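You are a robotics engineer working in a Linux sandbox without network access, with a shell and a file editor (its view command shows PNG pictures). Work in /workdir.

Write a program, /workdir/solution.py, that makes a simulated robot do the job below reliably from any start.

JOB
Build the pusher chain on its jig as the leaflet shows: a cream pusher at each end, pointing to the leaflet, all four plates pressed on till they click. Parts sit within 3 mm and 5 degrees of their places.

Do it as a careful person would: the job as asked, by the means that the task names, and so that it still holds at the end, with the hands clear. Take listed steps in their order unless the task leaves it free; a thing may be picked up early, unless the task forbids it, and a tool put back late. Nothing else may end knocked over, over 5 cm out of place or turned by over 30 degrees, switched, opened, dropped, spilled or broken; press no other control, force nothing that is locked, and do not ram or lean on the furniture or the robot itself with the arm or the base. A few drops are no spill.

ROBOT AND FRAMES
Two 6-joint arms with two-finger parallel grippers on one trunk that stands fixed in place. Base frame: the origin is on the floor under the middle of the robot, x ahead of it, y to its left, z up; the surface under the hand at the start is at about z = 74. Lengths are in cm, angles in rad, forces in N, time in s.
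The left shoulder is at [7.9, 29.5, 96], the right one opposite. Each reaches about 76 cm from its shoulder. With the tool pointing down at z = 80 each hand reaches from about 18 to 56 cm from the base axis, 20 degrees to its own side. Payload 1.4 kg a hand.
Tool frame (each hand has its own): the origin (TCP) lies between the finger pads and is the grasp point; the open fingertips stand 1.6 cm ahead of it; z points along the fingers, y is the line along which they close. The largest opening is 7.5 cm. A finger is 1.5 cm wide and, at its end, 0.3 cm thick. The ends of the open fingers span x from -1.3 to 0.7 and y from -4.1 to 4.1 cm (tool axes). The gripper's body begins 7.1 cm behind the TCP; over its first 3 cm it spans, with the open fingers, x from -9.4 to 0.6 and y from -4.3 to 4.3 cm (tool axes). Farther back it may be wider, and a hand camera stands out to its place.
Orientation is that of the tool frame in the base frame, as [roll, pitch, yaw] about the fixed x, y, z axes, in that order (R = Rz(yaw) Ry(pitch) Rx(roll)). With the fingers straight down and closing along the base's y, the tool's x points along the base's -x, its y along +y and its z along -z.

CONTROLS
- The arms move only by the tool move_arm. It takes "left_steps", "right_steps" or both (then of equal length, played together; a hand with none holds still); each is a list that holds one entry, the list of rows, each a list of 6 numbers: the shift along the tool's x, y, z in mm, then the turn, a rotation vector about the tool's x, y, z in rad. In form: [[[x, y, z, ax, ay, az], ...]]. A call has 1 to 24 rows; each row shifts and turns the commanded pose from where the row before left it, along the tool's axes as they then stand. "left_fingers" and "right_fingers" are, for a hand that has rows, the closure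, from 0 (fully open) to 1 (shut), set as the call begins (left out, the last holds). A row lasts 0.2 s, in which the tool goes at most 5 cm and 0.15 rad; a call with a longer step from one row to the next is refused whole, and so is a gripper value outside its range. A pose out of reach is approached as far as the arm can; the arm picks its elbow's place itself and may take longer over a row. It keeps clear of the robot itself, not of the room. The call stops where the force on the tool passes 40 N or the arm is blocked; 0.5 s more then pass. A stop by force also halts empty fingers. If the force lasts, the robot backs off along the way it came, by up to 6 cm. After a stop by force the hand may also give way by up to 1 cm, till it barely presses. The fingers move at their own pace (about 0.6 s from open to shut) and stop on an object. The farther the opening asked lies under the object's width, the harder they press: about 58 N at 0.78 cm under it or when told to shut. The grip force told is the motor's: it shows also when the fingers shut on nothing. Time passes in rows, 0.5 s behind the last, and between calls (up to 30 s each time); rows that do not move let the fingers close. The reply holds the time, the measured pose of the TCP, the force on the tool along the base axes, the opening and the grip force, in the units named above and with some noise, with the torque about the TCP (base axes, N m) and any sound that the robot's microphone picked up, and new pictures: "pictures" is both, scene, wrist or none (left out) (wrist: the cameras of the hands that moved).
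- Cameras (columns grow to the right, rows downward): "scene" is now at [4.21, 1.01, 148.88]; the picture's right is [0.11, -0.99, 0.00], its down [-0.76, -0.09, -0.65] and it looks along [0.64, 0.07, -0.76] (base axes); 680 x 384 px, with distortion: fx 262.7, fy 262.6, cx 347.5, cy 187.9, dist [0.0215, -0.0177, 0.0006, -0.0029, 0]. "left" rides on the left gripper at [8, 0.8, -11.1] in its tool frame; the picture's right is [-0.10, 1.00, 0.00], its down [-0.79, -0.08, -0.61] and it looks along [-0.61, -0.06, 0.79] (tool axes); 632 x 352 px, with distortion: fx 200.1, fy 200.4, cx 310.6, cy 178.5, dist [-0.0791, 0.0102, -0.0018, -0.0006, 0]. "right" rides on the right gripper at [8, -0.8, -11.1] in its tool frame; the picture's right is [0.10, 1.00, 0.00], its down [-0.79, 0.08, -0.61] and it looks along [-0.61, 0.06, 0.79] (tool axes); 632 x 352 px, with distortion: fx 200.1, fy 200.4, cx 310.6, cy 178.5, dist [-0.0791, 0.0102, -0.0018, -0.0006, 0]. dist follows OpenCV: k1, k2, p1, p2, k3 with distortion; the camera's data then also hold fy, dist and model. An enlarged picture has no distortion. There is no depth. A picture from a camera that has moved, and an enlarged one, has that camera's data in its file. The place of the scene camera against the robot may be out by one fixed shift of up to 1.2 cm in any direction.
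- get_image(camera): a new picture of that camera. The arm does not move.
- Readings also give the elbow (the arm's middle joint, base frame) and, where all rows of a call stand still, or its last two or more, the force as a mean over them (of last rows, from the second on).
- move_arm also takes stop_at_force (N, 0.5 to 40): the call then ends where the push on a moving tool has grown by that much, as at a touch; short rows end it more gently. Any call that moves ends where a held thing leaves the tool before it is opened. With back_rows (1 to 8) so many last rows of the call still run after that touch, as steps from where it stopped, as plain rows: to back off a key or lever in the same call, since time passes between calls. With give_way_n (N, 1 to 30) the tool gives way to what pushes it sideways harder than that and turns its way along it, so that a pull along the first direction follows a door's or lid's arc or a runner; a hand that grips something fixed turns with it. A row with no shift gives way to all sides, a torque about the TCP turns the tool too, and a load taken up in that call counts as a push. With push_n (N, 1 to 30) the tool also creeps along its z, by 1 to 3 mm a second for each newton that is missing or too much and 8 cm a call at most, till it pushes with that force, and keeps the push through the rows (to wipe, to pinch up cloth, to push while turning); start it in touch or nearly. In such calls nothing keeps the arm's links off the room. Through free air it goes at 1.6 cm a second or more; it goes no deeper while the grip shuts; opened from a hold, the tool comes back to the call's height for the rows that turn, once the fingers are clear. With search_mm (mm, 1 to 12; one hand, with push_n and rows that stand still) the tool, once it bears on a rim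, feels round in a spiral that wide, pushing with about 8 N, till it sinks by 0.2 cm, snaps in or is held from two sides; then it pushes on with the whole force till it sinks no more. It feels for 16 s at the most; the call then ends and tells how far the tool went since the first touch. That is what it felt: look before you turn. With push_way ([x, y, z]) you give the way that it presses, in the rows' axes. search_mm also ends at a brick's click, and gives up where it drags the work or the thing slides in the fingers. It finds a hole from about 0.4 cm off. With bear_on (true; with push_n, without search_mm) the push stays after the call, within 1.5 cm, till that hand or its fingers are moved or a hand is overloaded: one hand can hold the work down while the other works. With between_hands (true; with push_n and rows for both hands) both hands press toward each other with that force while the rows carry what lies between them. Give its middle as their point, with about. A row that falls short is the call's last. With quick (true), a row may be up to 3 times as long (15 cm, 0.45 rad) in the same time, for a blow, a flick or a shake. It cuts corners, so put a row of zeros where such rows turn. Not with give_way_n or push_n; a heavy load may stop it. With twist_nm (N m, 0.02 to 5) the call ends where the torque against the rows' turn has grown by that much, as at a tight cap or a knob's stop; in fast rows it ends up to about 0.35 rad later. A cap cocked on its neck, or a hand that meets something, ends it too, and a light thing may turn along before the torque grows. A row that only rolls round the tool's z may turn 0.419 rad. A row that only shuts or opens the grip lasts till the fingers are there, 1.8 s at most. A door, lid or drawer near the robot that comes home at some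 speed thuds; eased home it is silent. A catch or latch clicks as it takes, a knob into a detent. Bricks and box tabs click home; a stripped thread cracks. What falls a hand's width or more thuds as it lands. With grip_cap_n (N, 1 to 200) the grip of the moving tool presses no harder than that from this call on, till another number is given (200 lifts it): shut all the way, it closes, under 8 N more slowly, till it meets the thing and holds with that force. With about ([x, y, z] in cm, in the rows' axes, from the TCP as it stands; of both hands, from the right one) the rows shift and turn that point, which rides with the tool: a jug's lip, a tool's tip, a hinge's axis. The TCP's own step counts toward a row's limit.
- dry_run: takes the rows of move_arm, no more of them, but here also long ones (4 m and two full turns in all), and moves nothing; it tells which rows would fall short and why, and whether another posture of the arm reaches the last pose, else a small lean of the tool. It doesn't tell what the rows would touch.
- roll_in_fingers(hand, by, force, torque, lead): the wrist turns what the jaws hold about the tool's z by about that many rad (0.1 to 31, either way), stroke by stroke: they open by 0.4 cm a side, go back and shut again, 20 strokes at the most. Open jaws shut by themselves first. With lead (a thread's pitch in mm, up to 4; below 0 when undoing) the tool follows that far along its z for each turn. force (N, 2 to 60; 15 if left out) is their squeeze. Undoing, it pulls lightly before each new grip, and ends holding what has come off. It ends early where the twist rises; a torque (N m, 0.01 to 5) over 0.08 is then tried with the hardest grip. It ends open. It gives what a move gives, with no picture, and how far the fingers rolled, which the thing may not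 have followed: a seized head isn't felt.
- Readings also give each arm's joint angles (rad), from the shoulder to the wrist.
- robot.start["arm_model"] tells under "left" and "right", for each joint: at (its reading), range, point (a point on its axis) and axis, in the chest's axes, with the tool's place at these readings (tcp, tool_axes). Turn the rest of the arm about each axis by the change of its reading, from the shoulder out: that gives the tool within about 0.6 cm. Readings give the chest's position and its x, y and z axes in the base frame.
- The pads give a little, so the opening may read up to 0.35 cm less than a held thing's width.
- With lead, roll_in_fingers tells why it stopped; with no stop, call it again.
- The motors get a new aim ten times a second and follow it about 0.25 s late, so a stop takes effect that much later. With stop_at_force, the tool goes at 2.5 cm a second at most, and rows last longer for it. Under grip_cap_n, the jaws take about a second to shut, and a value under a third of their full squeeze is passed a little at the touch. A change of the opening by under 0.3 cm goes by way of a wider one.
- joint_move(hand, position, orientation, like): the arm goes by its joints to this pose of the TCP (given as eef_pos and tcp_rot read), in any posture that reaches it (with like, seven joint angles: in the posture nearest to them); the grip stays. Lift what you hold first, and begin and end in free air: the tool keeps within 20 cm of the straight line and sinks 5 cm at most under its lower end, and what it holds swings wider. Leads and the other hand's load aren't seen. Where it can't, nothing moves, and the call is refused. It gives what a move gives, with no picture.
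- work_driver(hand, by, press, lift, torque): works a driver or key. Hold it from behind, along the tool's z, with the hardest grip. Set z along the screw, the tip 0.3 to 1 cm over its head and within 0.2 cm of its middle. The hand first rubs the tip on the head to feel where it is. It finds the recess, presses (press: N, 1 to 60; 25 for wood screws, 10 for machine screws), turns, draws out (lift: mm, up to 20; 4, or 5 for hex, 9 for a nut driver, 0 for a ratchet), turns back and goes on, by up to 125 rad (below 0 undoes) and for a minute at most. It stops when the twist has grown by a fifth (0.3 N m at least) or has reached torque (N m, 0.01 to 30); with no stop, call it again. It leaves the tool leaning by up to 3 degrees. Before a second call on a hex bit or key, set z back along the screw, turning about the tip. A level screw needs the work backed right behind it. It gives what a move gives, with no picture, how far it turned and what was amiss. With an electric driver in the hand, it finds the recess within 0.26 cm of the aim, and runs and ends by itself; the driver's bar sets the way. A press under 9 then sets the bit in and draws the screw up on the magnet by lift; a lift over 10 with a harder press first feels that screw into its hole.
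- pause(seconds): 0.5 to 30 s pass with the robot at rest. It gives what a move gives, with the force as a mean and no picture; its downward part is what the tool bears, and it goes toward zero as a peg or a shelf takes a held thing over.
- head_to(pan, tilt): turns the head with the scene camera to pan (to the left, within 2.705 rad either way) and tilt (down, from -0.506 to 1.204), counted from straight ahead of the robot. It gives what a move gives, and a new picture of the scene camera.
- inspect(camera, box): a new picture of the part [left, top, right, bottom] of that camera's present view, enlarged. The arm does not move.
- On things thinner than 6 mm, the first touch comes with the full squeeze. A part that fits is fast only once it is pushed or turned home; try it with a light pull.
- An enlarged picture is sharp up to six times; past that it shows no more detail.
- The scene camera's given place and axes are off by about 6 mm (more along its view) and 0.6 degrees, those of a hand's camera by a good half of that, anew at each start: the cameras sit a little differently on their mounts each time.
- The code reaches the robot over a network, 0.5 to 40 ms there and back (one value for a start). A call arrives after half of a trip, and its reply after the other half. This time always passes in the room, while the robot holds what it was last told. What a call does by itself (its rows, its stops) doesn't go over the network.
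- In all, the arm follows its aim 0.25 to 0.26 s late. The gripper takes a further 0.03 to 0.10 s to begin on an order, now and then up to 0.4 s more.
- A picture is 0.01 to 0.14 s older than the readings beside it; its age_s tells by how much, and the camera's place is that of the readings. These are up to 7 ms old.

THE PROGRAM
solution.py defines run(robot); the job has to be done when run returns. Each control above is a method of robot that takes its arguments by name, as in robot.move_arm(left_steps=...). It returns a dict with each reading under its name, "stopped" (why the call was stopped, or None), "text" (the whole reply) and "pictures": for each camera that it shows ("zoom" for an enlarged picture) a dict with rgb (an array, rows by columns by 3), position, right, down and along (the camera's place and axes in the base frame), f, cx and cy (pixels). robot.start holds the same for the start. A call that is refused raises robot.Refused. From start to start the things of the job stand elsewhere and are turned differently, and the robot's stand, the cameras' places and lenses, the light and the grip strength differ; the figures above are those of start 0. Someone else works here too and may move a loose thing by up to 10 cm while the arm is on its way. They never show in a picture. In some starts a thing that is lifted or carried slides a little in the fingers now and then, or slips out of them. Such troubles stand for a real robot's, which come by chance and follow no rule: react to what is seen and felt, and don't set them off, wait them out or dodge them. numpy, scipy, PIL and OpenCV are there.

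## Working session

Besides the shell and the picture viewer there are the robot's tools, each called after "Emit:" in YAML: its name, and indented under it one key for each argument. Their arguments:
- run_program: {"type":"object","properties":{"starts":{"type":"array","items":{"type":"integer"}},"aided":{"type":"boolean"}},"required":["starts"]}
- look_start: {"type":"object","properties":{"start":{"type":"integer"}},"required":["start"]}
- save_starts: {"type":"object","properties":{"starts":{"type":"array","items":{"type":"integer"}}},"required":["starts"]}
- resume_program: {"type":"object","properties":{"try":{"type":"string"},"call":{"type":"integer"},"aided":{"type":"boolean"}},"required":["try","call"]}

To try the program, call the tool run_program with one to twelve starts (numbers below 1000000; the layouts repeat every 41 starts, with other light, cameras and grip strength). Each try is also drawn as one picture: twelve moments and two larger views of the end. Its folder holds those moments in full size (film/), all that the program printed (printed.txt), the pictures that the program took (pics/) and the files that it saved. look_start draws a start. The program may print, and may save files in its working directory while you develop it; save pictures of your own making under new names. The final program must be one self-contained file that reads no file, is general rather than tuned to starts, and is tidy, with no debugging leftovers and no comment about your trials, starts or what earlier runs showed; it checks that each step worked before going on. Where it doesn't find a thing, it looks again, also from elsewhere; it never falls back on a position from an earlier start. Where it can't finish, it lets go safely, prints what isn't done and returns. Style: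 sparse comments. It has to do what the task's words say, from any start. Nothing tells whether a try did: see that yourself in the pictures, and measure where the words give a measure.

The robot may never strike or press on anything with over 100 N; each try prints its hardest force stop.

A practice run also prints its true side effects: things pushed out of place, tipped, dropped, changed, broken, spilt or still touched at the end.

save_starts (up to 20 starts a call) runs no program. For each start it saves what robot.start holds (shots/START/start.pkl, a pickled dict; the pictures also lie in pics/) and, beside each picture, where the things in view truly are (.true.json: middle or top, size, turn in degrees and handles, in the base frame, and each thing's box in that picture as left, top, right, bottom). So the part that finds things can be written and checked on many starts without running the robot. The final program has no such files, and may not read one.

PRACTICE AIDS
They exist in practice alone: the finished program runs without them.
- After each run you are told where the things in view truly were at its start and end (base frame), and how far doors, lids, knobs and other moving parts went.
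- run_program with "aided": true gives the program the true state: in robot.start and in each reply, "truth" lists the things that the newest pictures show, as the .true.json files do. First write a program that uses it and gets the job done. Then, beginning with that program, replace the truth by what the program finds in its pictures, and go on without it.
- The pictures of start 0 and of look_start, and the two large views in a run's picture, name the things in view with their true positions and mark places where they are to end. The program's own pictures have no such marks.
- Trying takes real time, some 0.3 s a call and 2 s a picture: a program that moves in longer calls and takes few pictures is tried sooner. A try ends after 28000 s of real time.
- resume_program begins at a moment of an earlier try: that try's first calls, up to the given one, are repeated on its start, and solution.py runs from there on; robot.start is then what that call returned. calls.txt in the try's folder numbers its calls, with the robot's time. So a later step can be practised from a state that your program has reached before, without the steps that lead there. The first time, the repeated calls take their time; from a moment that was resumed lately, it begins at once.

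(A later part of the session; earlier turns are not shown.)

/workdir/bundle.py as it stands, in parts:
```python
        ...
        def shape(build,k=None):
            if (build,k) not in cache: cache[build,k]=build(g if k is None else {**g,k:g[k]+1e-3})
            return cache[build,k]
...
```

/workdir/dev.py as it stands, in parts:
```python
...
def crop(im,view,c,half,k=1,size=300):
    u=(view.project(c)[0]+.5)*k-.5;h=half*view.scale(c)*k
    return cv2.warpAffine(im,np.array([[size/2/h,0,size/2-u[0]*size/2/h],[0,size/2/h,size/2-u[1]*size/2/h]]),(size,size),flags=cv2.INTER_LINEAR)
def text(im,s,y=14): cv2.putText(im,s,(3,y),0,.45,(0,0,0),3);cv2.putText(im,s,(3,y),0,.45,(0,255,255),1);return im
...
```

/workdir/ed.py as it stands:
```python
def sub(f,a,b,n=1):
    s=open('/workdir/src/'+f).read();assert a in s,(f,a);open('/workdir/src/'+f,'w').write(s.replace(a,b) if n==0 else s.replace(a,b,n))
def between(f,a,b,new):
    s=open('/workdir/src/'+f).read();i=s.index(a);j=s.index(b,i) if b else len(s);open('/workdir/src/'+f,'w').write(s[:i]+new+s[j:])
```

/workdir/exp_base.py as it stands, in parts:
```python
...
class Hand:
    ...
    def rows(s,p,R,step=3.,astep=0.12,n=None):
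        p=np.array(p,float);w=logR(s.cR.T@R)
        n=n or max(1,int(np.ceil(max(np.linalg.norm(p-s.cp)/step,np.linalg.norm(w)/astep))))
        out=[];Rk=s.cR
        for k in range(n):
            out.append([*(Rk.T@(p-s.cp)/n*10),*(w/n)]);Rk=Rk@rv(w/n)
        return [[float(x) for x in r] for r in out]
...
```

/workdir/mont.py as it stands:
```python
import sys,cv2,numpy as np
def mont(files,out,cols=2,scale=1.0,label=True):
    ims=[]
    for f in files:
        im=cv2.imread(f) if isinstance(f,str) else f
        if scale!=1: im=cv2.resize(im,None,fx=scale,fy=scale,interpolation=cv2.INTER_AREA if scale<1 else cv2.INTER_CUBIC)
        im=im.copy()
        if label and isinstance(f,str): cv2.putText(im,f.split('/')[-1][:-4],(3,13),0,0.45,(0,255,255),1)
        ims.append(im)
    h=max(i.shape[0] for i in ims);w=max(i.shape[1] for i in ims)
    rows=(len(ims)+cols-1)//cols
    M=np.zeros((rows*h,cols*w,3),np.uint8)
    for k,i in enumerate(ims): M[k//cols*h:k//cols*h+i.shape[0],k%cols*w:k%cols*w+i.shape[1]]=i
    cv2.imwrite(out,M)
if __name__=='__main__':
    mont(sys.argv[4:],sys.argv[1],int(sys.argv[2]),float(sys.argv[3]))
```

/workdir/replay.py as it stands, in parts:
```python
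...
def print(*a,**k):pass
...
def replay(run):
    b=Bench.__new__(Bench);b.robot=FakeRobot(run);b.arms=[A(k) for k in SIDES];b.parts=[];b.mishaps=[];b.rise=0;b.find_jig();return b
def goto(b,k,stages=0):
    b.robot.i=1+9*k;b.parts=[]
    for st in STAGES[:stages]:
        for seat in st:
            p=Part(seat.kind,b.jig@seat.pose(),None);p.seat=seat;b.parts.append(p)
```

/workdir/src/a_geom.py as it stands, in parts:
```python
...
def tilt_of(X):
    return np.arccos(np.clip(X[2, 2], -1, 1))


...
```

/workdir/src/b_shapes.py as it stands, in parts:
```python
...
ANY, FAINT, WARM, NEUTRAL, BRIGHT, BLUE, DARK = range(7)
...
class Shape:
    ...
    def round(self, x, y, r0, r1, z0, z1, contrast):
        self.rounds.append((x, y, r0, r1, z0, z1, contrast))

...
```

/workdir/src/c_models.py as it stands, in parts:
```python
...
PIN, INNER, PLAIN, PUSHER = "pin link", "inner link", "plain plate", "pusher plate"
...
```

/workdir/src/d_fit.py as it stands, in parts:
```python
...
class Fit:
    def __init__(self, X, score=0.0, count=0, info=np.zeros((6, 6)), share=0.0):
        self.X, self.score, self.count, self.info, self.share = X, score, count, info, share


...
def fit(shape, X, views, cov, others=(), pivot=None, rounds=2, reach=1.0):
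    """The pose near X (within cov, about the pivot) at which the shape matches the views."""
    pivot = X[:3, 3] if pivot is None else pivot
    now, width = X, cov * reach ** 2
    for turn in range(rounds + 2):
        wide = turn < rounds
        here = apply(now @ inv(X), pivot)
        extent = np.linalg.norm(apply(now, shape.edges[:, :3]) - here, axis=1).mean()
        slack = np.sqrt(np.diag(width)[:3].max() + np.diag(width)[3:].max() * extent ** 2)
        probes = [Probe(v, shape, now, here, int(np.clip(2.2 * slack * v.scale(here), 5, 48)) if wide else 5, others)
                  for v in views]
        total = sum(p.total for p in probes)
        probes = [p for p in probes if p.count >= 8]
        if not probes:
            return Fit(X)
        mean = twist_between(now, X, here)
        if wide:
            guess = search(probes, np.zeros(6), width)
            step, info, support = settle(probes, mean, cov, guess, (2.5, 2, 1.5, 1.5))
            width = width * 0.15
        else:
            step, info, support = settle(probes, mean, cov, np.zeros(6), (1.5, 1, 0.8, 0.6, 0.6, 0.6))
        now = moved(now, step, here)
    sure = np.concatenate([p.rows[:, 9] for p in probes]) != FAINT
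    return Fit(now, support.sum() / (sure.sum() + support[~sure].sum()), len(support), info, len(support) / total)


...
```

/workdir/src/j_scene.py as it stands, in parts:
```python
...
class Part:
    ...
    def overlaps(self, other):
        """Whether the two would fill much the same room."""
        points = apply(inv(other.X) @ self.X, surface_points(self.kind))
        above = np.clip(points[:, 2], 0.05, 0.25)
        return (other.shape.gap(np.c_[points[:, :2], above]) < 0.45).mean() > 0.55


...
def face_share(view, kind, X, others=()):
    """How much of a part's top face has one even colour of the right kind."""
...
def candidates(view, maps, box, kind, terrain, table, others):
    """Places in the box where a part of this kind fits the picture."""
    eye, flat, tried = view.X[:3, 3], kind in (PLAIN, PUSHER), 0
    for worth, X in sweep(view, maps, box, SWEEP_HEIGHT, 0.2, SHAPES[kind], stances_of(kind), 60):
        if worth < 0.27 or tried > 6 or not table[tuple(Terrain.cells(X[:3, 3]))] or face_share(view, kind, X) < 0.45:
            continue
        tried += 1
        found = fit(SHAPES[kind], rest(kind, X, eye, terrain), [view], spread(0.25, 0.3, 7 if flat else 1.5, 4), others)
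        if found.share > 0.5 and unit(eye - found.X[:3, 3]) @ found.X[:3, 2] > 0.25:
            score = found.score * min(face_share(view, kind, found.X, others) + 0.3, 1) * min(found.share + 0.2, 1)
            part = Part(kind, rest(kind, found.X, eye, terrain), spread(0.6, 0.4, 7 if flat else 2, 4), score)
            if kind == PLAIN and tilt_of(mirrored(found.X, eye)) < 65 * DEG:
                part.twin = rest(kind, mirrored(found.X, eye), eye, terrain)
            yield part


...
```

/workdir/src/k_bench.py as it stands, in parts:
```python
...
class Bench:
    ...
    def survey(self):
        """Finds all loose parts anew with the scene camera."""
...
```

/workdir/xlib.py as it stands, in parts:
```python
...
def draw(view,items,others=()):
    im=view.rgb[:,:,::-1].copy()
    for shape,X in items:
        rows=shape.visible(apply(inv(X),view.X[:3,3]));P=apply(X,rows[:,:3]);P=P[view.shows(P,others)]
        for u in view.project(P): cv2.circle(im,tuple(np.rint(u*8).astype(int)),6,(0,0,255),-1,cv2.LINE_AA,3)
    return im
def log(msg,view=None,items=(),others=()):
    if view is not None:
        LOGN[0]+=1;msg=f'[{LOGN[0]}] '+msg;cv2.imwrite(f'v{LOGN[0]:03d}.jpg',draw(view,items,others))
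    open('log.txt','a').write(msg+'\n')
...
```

```bash
cd /workdir && cat replay.py dev.py t10.py t13.py /tmp/g.py; cat src/b_shapes.py | sed -n 1,134p
```

```text
"""replays the scene-camera surveys of a run: bench,list of tile sets"""
exec(open('/workdir/dev.py').read())
import json,re,builtins
def pic(f):
    d=json.load(open(f[:-3]+'json'));d['rgb']=cv2.imread(f)[:,:,::-1].copy();return d
def print(*a,**k):pass
def report_parts(b):pass
class FakeRobot:
    def __init__(s,run):
        fs=sorted(glob.glob(f'/workdir/runs/{run}/pics/*.png'),key=lambda f:int(os.path.basename(f).split('_')[0]))
        s.whole=[f for f in fs if f.endswith('scene.png')];s.z=[f for f in fs if f.endswith('zoom.png') and json.load(open(f[:-3]+'json'))['position'][2]>140];s.i=0
    def head_to(s,**k):return {'pictures':{'scene':pic(s.whole[-1])}}
    def inspect(s,**k):s.i+=1;return {'pictures':{'zoom':pic(s.z[s.i-1])}}
class A:
    def __init__(s,side):s.side=side;s.cal=Calibration(side);s.parked=True
def replay(run):
    b=Bench.__new__(Bench);b.robot=FakeRobot(run);b.arms=[A(k) for k in SIDES];b.parts=[];b.mishaps=[];b.rise=0;b.find_jig();return b
def goto(b,k,stages=0):
    b.robot.i=1+9*k;b.parts=[]
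    for st in STAGES[:stages]:
        for seat in st:
            p=Part(seat.kind,b.jig@seat.pose(),None);p.seat=seat;b.parts.append(p)
import pickle,glob,time,sys,os
for f in sorted(glob.glob('/workdir/src/*.py')):
    exec(compile(open(f).read(),f,'exec'))
from mont import mont
np.set_printoptions(precision=3,suppress=True,linewidth=200)
STARTS=[0,1,2,4,5,6,7,10,11,13,15,16,17,18]
def data(s): return pickle.load(open(glob.glob(f'/workdir/runs/00[78]_start{s}/log.pkl')[0],'rb'))
def draw(view,items,k=1,im=None,others=()):
    if im is None: im=cv2.resize(view.rgb[:,:,::-1],None,fx=k,fy=k,interpolation=cv2.INTER_CUBIC)
    for shape,X,*col in items:
        rows=shape.visible(apply(inv(X),view.X[:3,3]));P=apply(X,rows[:,:3]);P=P[view.shows(P,others)]
        for u in view.project(P): cv2.circle(im,tuple(np.rint(((u+.5)*k-.5)*8).astype(int)),6,col[0] if col else (0,0,255),-1,cv2.LINE_AA,3)
    return im
def crop(im,view,c,half,k=1,size=300):
    u=(view.project(c)[0]+.5)*k-.5;h=half*view.scale(c)*k
    return cv2.warpAffine(im,np.array([[size/2/h,0,size/2-u[0]*size/2/h],[0,size/2/h,size/2-u[1]*size/2/h]]),(size,size),flags=cv2.INTER_LINEAR)
def text(im,s,y=14): cv2.putText(im,s,(3,y),0,.45,(0,0,0),3);cv2.putText(im,s,(3,y),0,.45,(0,255,255),1);return im
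MOUNT={s:mount(s) for s in SIDES}
def toolpose(e):
    r=e['r'];s=e['side'];return pose(r[s+'_eef_pos'],Rotation.from_euler('xyz',r[s+'_tcp_rot']).as_matrix())
def qof(e): return np.delete(np.array(e['r'][e['side']+'_joint angles']),2)
def handview(e,key='pic'):
    V=View(e[key]);gap=round(e['r'][e['side']+'_finger_gap'],1);V.blockers=[(gripper(gap),inv(MOUNT[e['side']]))];return V
def truepose(t):
    off={'pin link':[0,0,1.4],'inner link':[0,0,.9],'plain plate':[0,0,.15],'pusher plate':[0,2.8,.65]}[t['name']];R=rz(t['yaw']*DEG)
    return pose(np.array(t['centre'])-R@off,R)
JIGS=pickle.load(open('/workdir/jigs.pkl','rb'))
exec(open('dev.py').read())
ims=[];out={}
for s in (STARTS[int(sys.argv[1])::2]):
    t0=time.time();D=data(s);V=View(D['scene']);f=rough_jig(V)
    tiles=[View(t) for t in D['tiles']]
    g=best_fit(3,.7,FIXTURE,f.X,tiles[:4],spread(.4,.6,.6,.6))
    dz=TABLE-g.X[2,3];jig=pose([*g.X[:2,3],TABLE],rz(yaw_of(g.X)))
    for v in tiles+[V]: v.X=raised(v.X,dz)
    table,heights=table_maps(V,jig)
    t1=time.time()
    T=Terrain(heights,[(FIXTURE,jig)]);c=jig[:3,3]+[0,-1.8,0]
    boxes=[(c[0]-8,c[0]+13,c[1]-4,c[1]+28),(c[0]-8,c[0]+13,c[1]-28,c[1]+4),(c[0]-25,c[0]-5,c[1]-4,c[1]+28),(c[0]-25,c[0]-5,c[1]-28,c[1]+4),(18,46,10,56),(42,72,5,56),(18,46,-52,-8),(42,72,-52,-3)]
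    parts=recognise([(v,np.add(b,(-3,3,-3,3))) for v,b in zip(tiles,boxes)],T,table,jig,[]);found=[]
    print('start',s,'jig',round(f.score,2),round(g.score,2),jig[:2,3],'t',round(t1-t0,1),round(time.time()-t1,1),len(found),len(parts))
    used=[]
    for t in D['truth']:
        if t['name'] not in COUNT: continue
        c=[p for p in parts if p.kind==t['name']]
        off={'pin link':[0,0,1.4],'inner link':[0,0,.9],'plain plate':[0,0,.15],'pusher plate':[0,2.8,.65]}[t['name']]
        p=min(c,key=lambda p:np.linalg.norm(apply(p.X,off)-t['centre']));e=apply(p.X,off)-t['centre']
        if np.linalg.norm(e[:2])>2.2 or abs(e[2])>.5 or abs(tilt_of(p.X)/DEG-t['tilt'])>7 or p.score<.6: print('   ',t['name'],t['centre'],t['tilt'],'err',e,'tilt',round(tilt_of(p.X)/DEG),'score',round(p.score,2))
    H=Terrain(heights,[(FIXTURE,jig)]+things(parts)).heights
    im=np.dstack([table*80,np.clip((H-74)*60,0,255),np.clip((H-74)*9,0,255)]).astype(np.uint8)[::-3,::-3].copy();ims.append(text(im,str(s)))
    out[s]=dict(jig=jig,parts=[(p.kind,p.X) for p in parts],table=table[::5,::5],heights=heights[::5,::5])
mont(ims,f'tmp/{"ab"[int(sys.argv[1])]}.png',3);pickle.dump(out,open(f'surv{sys.argv[1]}.pkl','wb'))
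exec(open('dev.py').read())
S={**pickle.load(open('surv0.pkl','rb')),**pickle.load(open('surv1.pkl','rb'))}
class A:
    def __init__(s,side):s.side=side;s.cal=Calibration(side)
def fake(s):
    b=Bench.__new__(Bench);d=S[s];b.jig=d['jig'];b.arms=[A(k) for k in SIDES];b.parts=[Part(k,X,None) for k,X in d['parts']]
    b.table=Terrain(np.kron(d['table'],np.ones((5,5))));b.ground=Terrain(np.kron(d['heights'],np.ones((5,5))),[(FIXTURE,b.jig)]);return b
def desc(m):
    T=m.X@m.grasp.G;return f"{m.arm.side[0]}{m.grasp.span}/{np.arccos(-T[2,2])/DEG:.0f}{'' if m.seat else '>'}{'' if m.goal is m.part else '*'}({m.cost:.1f})"
Bench.search=lambda *a:None
if __name__=='__main__':
  for s in STARTS[int(sys.argv[1])::2]:
    t0=time.time();b=fake(s);out=[]
    for st in STAGES:
        out.append('|')
        for k in range(16):
            if not open_seats(b,st):break
            try:m,_=choose(b,open_seats(b,st))
            except Setback as e:out.append('FAIL');break
            out.append(desc(m));m.part.X=m.X;m.part.seat=m.seat
    print(s,b.jig[:2,3].round(),round(time.time()-t0),' '.join(out))
exec(open('/workdir/replay.py').read())
ims=[]
orig=candidates
for s in sys.argv[2:]:
    b=replay(f'016_start{s}');txt=open(f'/workdir/runs/016_start{s}/log.txt').read()
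    n=txt[:txt.index('== plain plate',txt.rindex('== inner'))].count('   plain plate [')-1
    allc=[]
    def candidates(view,*a):
        for p in orig(view,*a):
            allc.append((p,view));yield p
    goto(b,n,2);b.survey();shown=[]
    for p,v in sorted([c for c in allc if c[0].kind==PLAIN],key=lambda c:-c[0].score):
        if p.score>.55 and not any(p.overlaps(q) for q in shown+[q for q in b.parts if q.kind!=PLAIN]) and len(shown)<5:
            shown.append(p);im=draw(v,[(p.shape,p.X)],2);ims.append(text(crop(im,v,p.middle,5,2,190),f'{s} {p.score:.2f} t{tilt_of(p.X)/DEG:.0f} z{p.X[2,3]-74:.1f}'))
pickle.dump(ims,open(sys.argv[1],'wb'))
# ---------------------------------------------------------------- shapes

# An edge is sought as a fall of this mix of red, green and blue from inside to outside.
# ANY and FAINT edges may be of any colour, and FAINT ones may be missing.
ANY, FAINT, WARM, NEUTRAL, BRIGHT, BLUE, DARK = range(7)
CONTRAST = np.array([[0, 0, 0], [0, 0, 0], [1, 0, -1], [1, -1, 0], [.5, .6, .5], [0, -1, 1], [-.5, -.6, -.5]], np.float32)


def rect(x0, x1, y0, y1):
    return np.array([[x0, y0], [x1, y0], [x1, y1], [x0, y1]], float)


def circle(x, y, r, n=24):
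    a = np.arange(n) * 2 * np.pi / n
    return np.c_[x + r * np.cos(a), y + r * np.sin(a)]


def stadium(half, r, n=12):
    a = np.linspace(-np.pi / 2, np.pi / 2, n + 1)
    end = np.c_[half + r * np.cos(a), r * np.sin(a)]
    return np.r_[end, -end]


def lift_to(outline, z):
    return np.c_[outline, np.full(len(outline), z)]


class Solid:
    """A convex body."""

    def __init__(self, points):
        self.points = np.array(points, float)
        self.planes = np.unique(ConvexHull(self.points).equations.round(6), axis=0)
        self.middle = (self.points.min(0) + self.points.max(0)) / 2
        self.radius = np.linalg.norm(self.points - self.middle, axis=1).max()

    def gap(self, points):
        """A lower bound of each point's distance, negative inside."""
        return (points @ self.planes[:, :3].T + self.planes[:, 3]).max(-1)

    def hides(self, points, eye, grow):
        rays = eye - points
        along = np.clip(((self.middle - points) * rays).sum(1) / (rays * rays).sum(1), 0, 1)
        near = np.linalg.norm(points + along[:, None] * rays - self.middle, axis=1) < self.radius + 2 * abs(grow)
        hidden = np.zeros(len(points), bool)
        if near.any():
            start = points[near] @ self.planes[:, :3].T + self.planes[:, 3] - grow
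            rate = rays[near] @ self.planes[:, :3].T
            rate[np.abs(rate) < 1e-9] = 1e-9
            t = -start / rate
            hidden[near] = np.where(rate < 0, t, 0).max(1).clip(0) < np.where(rate > 0, t, 1).min(1).clip(max=1)
        return hidden


def prism(outline, z0, z1):
    return Solid(np.r_[lift_to(outline, z0), lift_to(outline, z1)])


class Shape:
    """Convex bodies, with the edges that a camera can see of them."""

    def __init__(self, step):
        self.step, self.solids, self.rounds = step, [], []
        self.edges = np.zeros((0, 11))

    def body(self, outline, z0, z1):
        self.solids.append(prism(outline, z0, z1))

    def line(self, points, inward, contrast, rim=False, step=None):
        """Edge points along a polyline; a rim counts only where the body ends in the picture."""
        points = np.array(points, float)
        run = np.r_[0, np.linalg.norm(np.diff(points, axis=0), axis=1).cumsum()]
        n = max(2, round(run[-1] / (step or self.step)))
        s = (np.arange(n) + 0.5) * run[-1] / n
        at = np.stack([np.interp(s, run, c) for c in points.T], 1)
        tangent = unit(np.diff(points, axis=0))[np.searchsorted(run, s) - 1]
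        self.edges = np.r_[self.edges, np.c_[at, tangent, inward(tangent), np.full(n, contrast), np.full(n, rim)]]

    def loop(self, outline, z, contrast, hole=False, rim=False, step=None):
        closed = lift_to(np.r_[outline, outline[:1]], z)
        runs = [closed[i:i + 2] for i in range(4)] if len(outline) == 4 else [closed]
        for run in runs:
            if len(run) == 2:
                run = run + np.outer([1, -1], unit(run[1] - run[0])) * 0.12
            self.line(run, lambda t: np.cross(UP, t) * (-1 if hole else 1), contrast, rim, step)

    def foot(self, outline, z, contrast, step=None):
        closed = lift_to(np.r_[outline, outline[:1]], z)
        self.line(closed, lambda t: np.cross(UP, t) * 0.05 + UP, contrast, step=step)

    def round(self, x, y, r0, r1, z0, z1, contrast):
        self.rounds.append((x, y, r0, r1, z0, z1, contrast))

    def add(self, other, X, thin=1):
        """Takes in another shape that stands upright at the pose X."""
        self.solids += [Solid(apply(X, solid.points)) for solid in other.solids]
        e, R = other.edges[::thin], X[:3, :3]
        self.edges = np.r_[self.edges, np.c_[apply(X, e[:, :3]), e[:, 3:6] @ R.T, e[:, 6:9] @ R.T, e[:, 9:]]]
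        for x, y, r0, r1, z0, z1, contrast in other.rounds:
            self.round(*apply(X, (x, y, 0))[:2], r0, r1, z0 + X[2, 3], z1 + X[2, 3], contrast)

    def visible(self, eye):
        """Rows of point, tangent, inward direction and contrast, seen from the eye."""
        rows = [self.edges]
        for x, y, r0, r1, z0, z1, contrast in self.rounds:
            ahead = np.r_[eye[:2] - (x, y), 0]
            cosine = r0 / max(np.linalg.norm(ahead), r0)
            if cosine > 0.3:
                continue
            n = max(2, round((z1 - z0) / self.step))
            k = (np.arange(n)[:, None] + 0.5) / n
            for side in (1, -1):
                out = unit(ahead) * cosine + side * np.cross(UP, unit(ahead)) * np.sqrt(1 - cosine ** 2)
                a, b = (x, y, z0) + out * r0, (x, y, z1) + out * r1
                rows.append(np.c_[a + k * (b - a), np.tile(np.r_[unit(b - a), -out, contrast, 0], (n, 1))])
        rows = np.concatenate(rows)
        rows = rows[(rows[:, 10] == 0) | (((eye - rows[:, :3]) * rows[:, 6:9]).sum(1) > 0)]
        return rows[~self.hides(rows[:, :3], eye, -0.012)]

    def hides(self, points, eye, grow):
        hidden = np.zeros(len(points), bool)
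        for solid in self.solids:
            hidden |= solid.hides(points, eye, grow)
        return hidden

    def gap(self, points, within=2.0):
        least = np.full(len(points), within)
        for solid in self.solids:
            near = np.linalg.norm(points - solid.middle, axis=1) < solid.radius + within
            if near.any():
                least[near] = np.minimum(least[near], solid.gap(points[near]))
        return least
```

```bash
cd /workdir && python - <<'E'
from ed import *
sub('d_fit.py','''    def __init__(self, X, score=0.0, count=0, info=np.zeros((6, 6)), share=0.0):
        self.X, self.score, self.count, self.info, self.share = X, score, count, info, share
''','''    """A pose, with the share of its edges that is in view; score tells how well those match, ends how well the crosswise ones do."""

    def __init__(self, X, score=0.0, ends=0.0, count=0, info=np.zeros((6, 6)), share=0.0):
        self.X, self.score, self.ends, self.count, self.info, self.share = X, score, ends, count, info, share
''')
sub('d_fit.py','''    sure = np.concatenate([p.rows[:, 9] for p in probes]) != FAINT
    return Fit(now, support.sum() / (sure.sum() + support[~sure].sum()), len(support), info, len(support) / total)
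''','''    rows = np.concatenate([p.rows for p in probes])
    due, crosswise = np.where(rows[:, 9] == FAINT, support, 1), np.abs(rows[:, 3]) < 0.75
    ends = (support[crosswise].sum() + 1) / (due[crosswise].sum() + 1)
    return Fit(now, support.sum() / (due.sum() + 1e-9), ends, len(support), info, len(support) / total)
''')
sub('j_scene.py','''            if kind == PLAIN and tilt_of(mirrored''','''            part.dbg = found.score, found.ends, face_share(view, kind, found.X, others), found.share  #DBG
            if kind == PLAIN and tilt_of(mirrored''')
E
cat > /tmp/g2.py <<'E'
exec(open('/workdir/replay.py').read())
ims=[]
orig=candidates
for s in sys.argv[2:]:
  b=replay(f'016_start{s}');txt=open(f'/workdir/runs/016_start{s}/log.txt').read()
  try:n=txt[:txt.index('== plain plate',txt.rindex('== inner'))].count('   plain plate [')-1
  except ValueError:n=None
  for k,st in ((0,0),(n,2)):
    if k is None: continue
    allc=[]
    def candidates(view,*a):
        for p in orig(view,*a):
            allc.append((p,view));yield p
    goto(b,k,st);b.survey();shown=[]
    for p,v in sorted([c for c in allc if c[0].kind==PLAIN],key=lambda c:-c[0].score):
        if p.score>.5 and not any(p.overlaps(q) for q in shown+[q for q in b.parts if q.kind!=PLAIN]) and len(shown)<4:
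            shown.append(p);im=draw(v,[(p.shape,p.X)],2);ims.append(text(text(crop(im,v,p.middle,5,2,150),f'{s} {p.score:.2f} e{p.dbg[1]:.2f}'),f'f{p.dbg[2]:.2f} s{p.dbg[3]:.2f}',144))
    builtins.print(s,st,[(round(p.score,2),round(p.dbg[1],2)) for p in shown],flush=True)
pickle.dump(ims,open(sys.argv[1],'wb'))
E
(OMP_NUM_THREADS=1 python /tmp/g2.py /tmp/ga.pkl 2 4 6 7 8 9 > /tmp/ga.txt 2>&1 &  OMP_NUM_THREADS=1 python /tmp/g2.py /tmp/gb.pkl 11 12 13 14 17 18 > /tmp/gb.txt 2>&1; wait); sed 's/np.float64//g' /tmp/ga.txt /tmp/gb.txt
```

```text
2 0 [((0.98), (0.98)), ((0.96), (0.96)), ((0.68), (0.52)), ((0.63), (0.08))]
2 2 [((0.98), (0.98)), ((0.91), (0.85)), ((0.66), (0.46)), ((0.61), (0.14))]
4 0 [((0.97), (0.97)), ((0.96), (0.93)), ((0.68), (0.48)), ((0.59), (0.11))]
4 2 [((0.97), (0.96)), ((0.96), (0.93)), ((0.67), (0.48)), ((0.63), (0.38))]
6 0 [((0.98), (0.98)), ((0.98), (0.98)), ((0.65), (0.48)), ((0.61), (0.11))]
7 0 [((0.96), (0.96)), ((0.84), (0.79)), ((0.69), (0.49)), ((0.68), (0.23))]
7 2 [((0.97), (0.97)), ((0.96), (0.96)), ((0.71), (0.54)), ((0.67), (0.44))]
8 0 [((1.0), (1.0)), ((0.92), (0.9)), ((0.68), (0.5)), ((0.63), (0.09))]
8 2 [((1.0), (1.0)), ((0.92), (0.91)), ((0.68), (0.48)), ((0.64), (0.4))]
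9 0 [((1.0), (1.0)), ((0.96), (0.97)), ((0.62), (0.37)), ((0.54), (0.37))]
9 2 [((1.0), (1.0)), ((1.0), (0.99)), ((0.67), (0.54)), ((0.64), (0.4))]
11 0 [((0.9), (0.97)), ((0.86), (0.93)), ((0.66), (0.4)), ((0.66), (0.17))]
12 0 [((0.98), (0.97)), ((0.95), (0.96)), ((0.64), (0.34)), ((0.63), (0.2))]
12 2 [((0.99), (0.99)), ((0.98), (0.97)), ((0.68), (0.48)), ((0.61), (0.16))]
13 0 [((0.97), (0.95)), ((0.87), (0.91)), ((0.63), (0.42))]
13 2 [((0.97), (0.95)), ((0.88), (0.9)), ((0.68), (0.48))]
14 0 [((0.93), (0.87)), ((0.92), (0.91)), ((0.55), (0.37)), ((0.51), (0.26))]
14 2 [((0.98), (0.99)), ((0.93), (0.87)), ((0.63), (0.47)), ((0.61), (0.51))]
17 0 [((0.89), (0.83)), ((0.68), (0.5)), ((0.67), (0.41)), ((0.57), (0.21))]
17 2 [((0.95), (0.95)), ((0.7), (0.4)), ((0.68), (0.49)), ((0.58), (0.23))]
18 0 [((0.98), (0.98)), ((0.98), (0.98)), ((0.67), (0.44))]
18 2 [((1.0), (0.99)), ((0.99), (0.98)), ((0.69), (0.47))]
```

```bash
cd /workdir && python - <<'E'
import pickle
from mont import mont
ims=pickle.load(open('/tmp/ga.pkl','rb'))+pickle.load(open('/tmp/gb.pkl','rb'))
mont(ims[-38:],'tmp/a.png',8)
E
```

```text
(no output)
```

View /workdir/tmp/a.png

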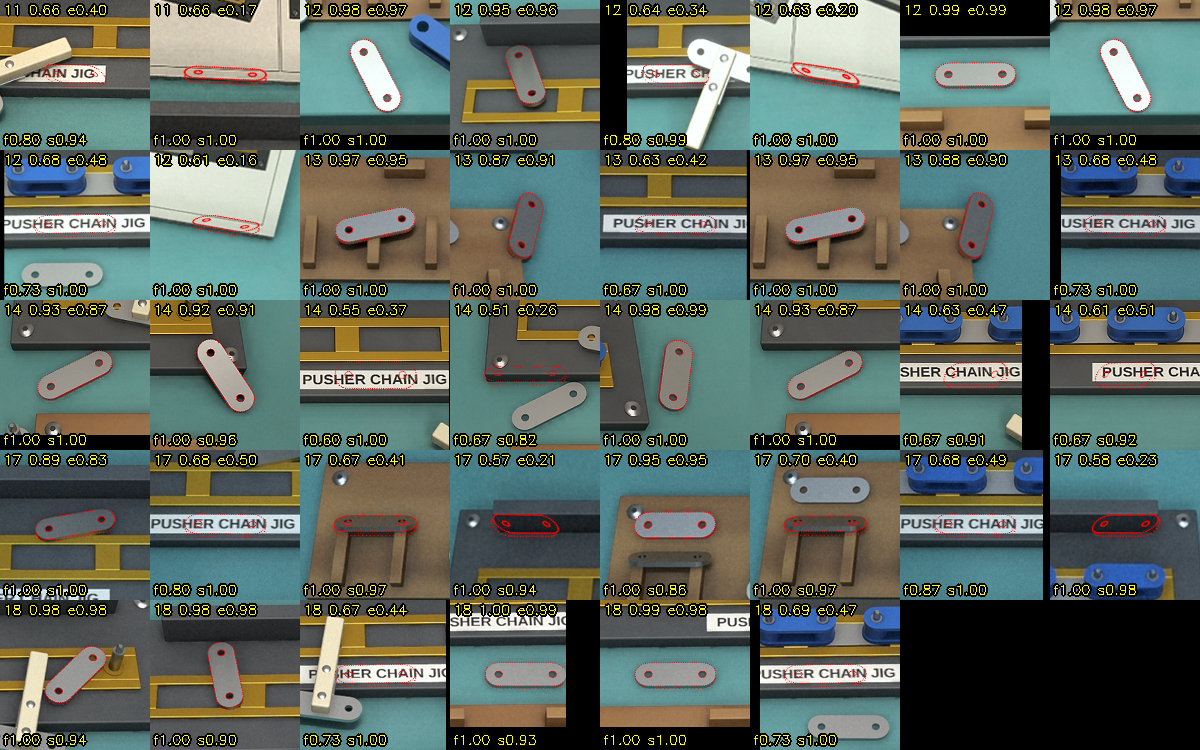

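```bash
cd /workdir && python - <<'E'
import re,glob,cv2,numpy as np
from mont import mont
ims=[]
for s in (2,4,6,7,8,11,12,13,14,17,18,9):
    n=0
    L=open(f'runs/016_start{s}/log.txt').read().splitlines()
    for i,l in enumerate(L):
        m=re.match(r'\[(\d+)\] locate plain plate \[([^\]]*)\] face (\S+) share (\S+) tilt (\S+)',l)
        if m:
            sc=max(map(float,m[2].split()))
            if sc<0.74 and n<4:
                n+=1;im=cv2.imread(f'runs/016_start{s}/v{int(m[1]):03d}.jpg');h,w=im.shape[:2];im=cv2.resize(im,(300,int(300*h/w)));im=cv2.copyMakeBorder(im,0,max(0,180-im.shape[0]),0,0,0)[:180]
                t=f'{s}:{m[1]} {sc:.2f} f{m[3]} s{m[4]} t{m[5]}';cv2.putText(im,t,(3,14),0,.45,(0,0,0),3);cv2.putText(im,t,(3,14),0,.45,(0,255,255),1);ims.append(im)
print(len(ims));mont(ims[:24],'tmp/a.png',4)
E
```

```text
8
```

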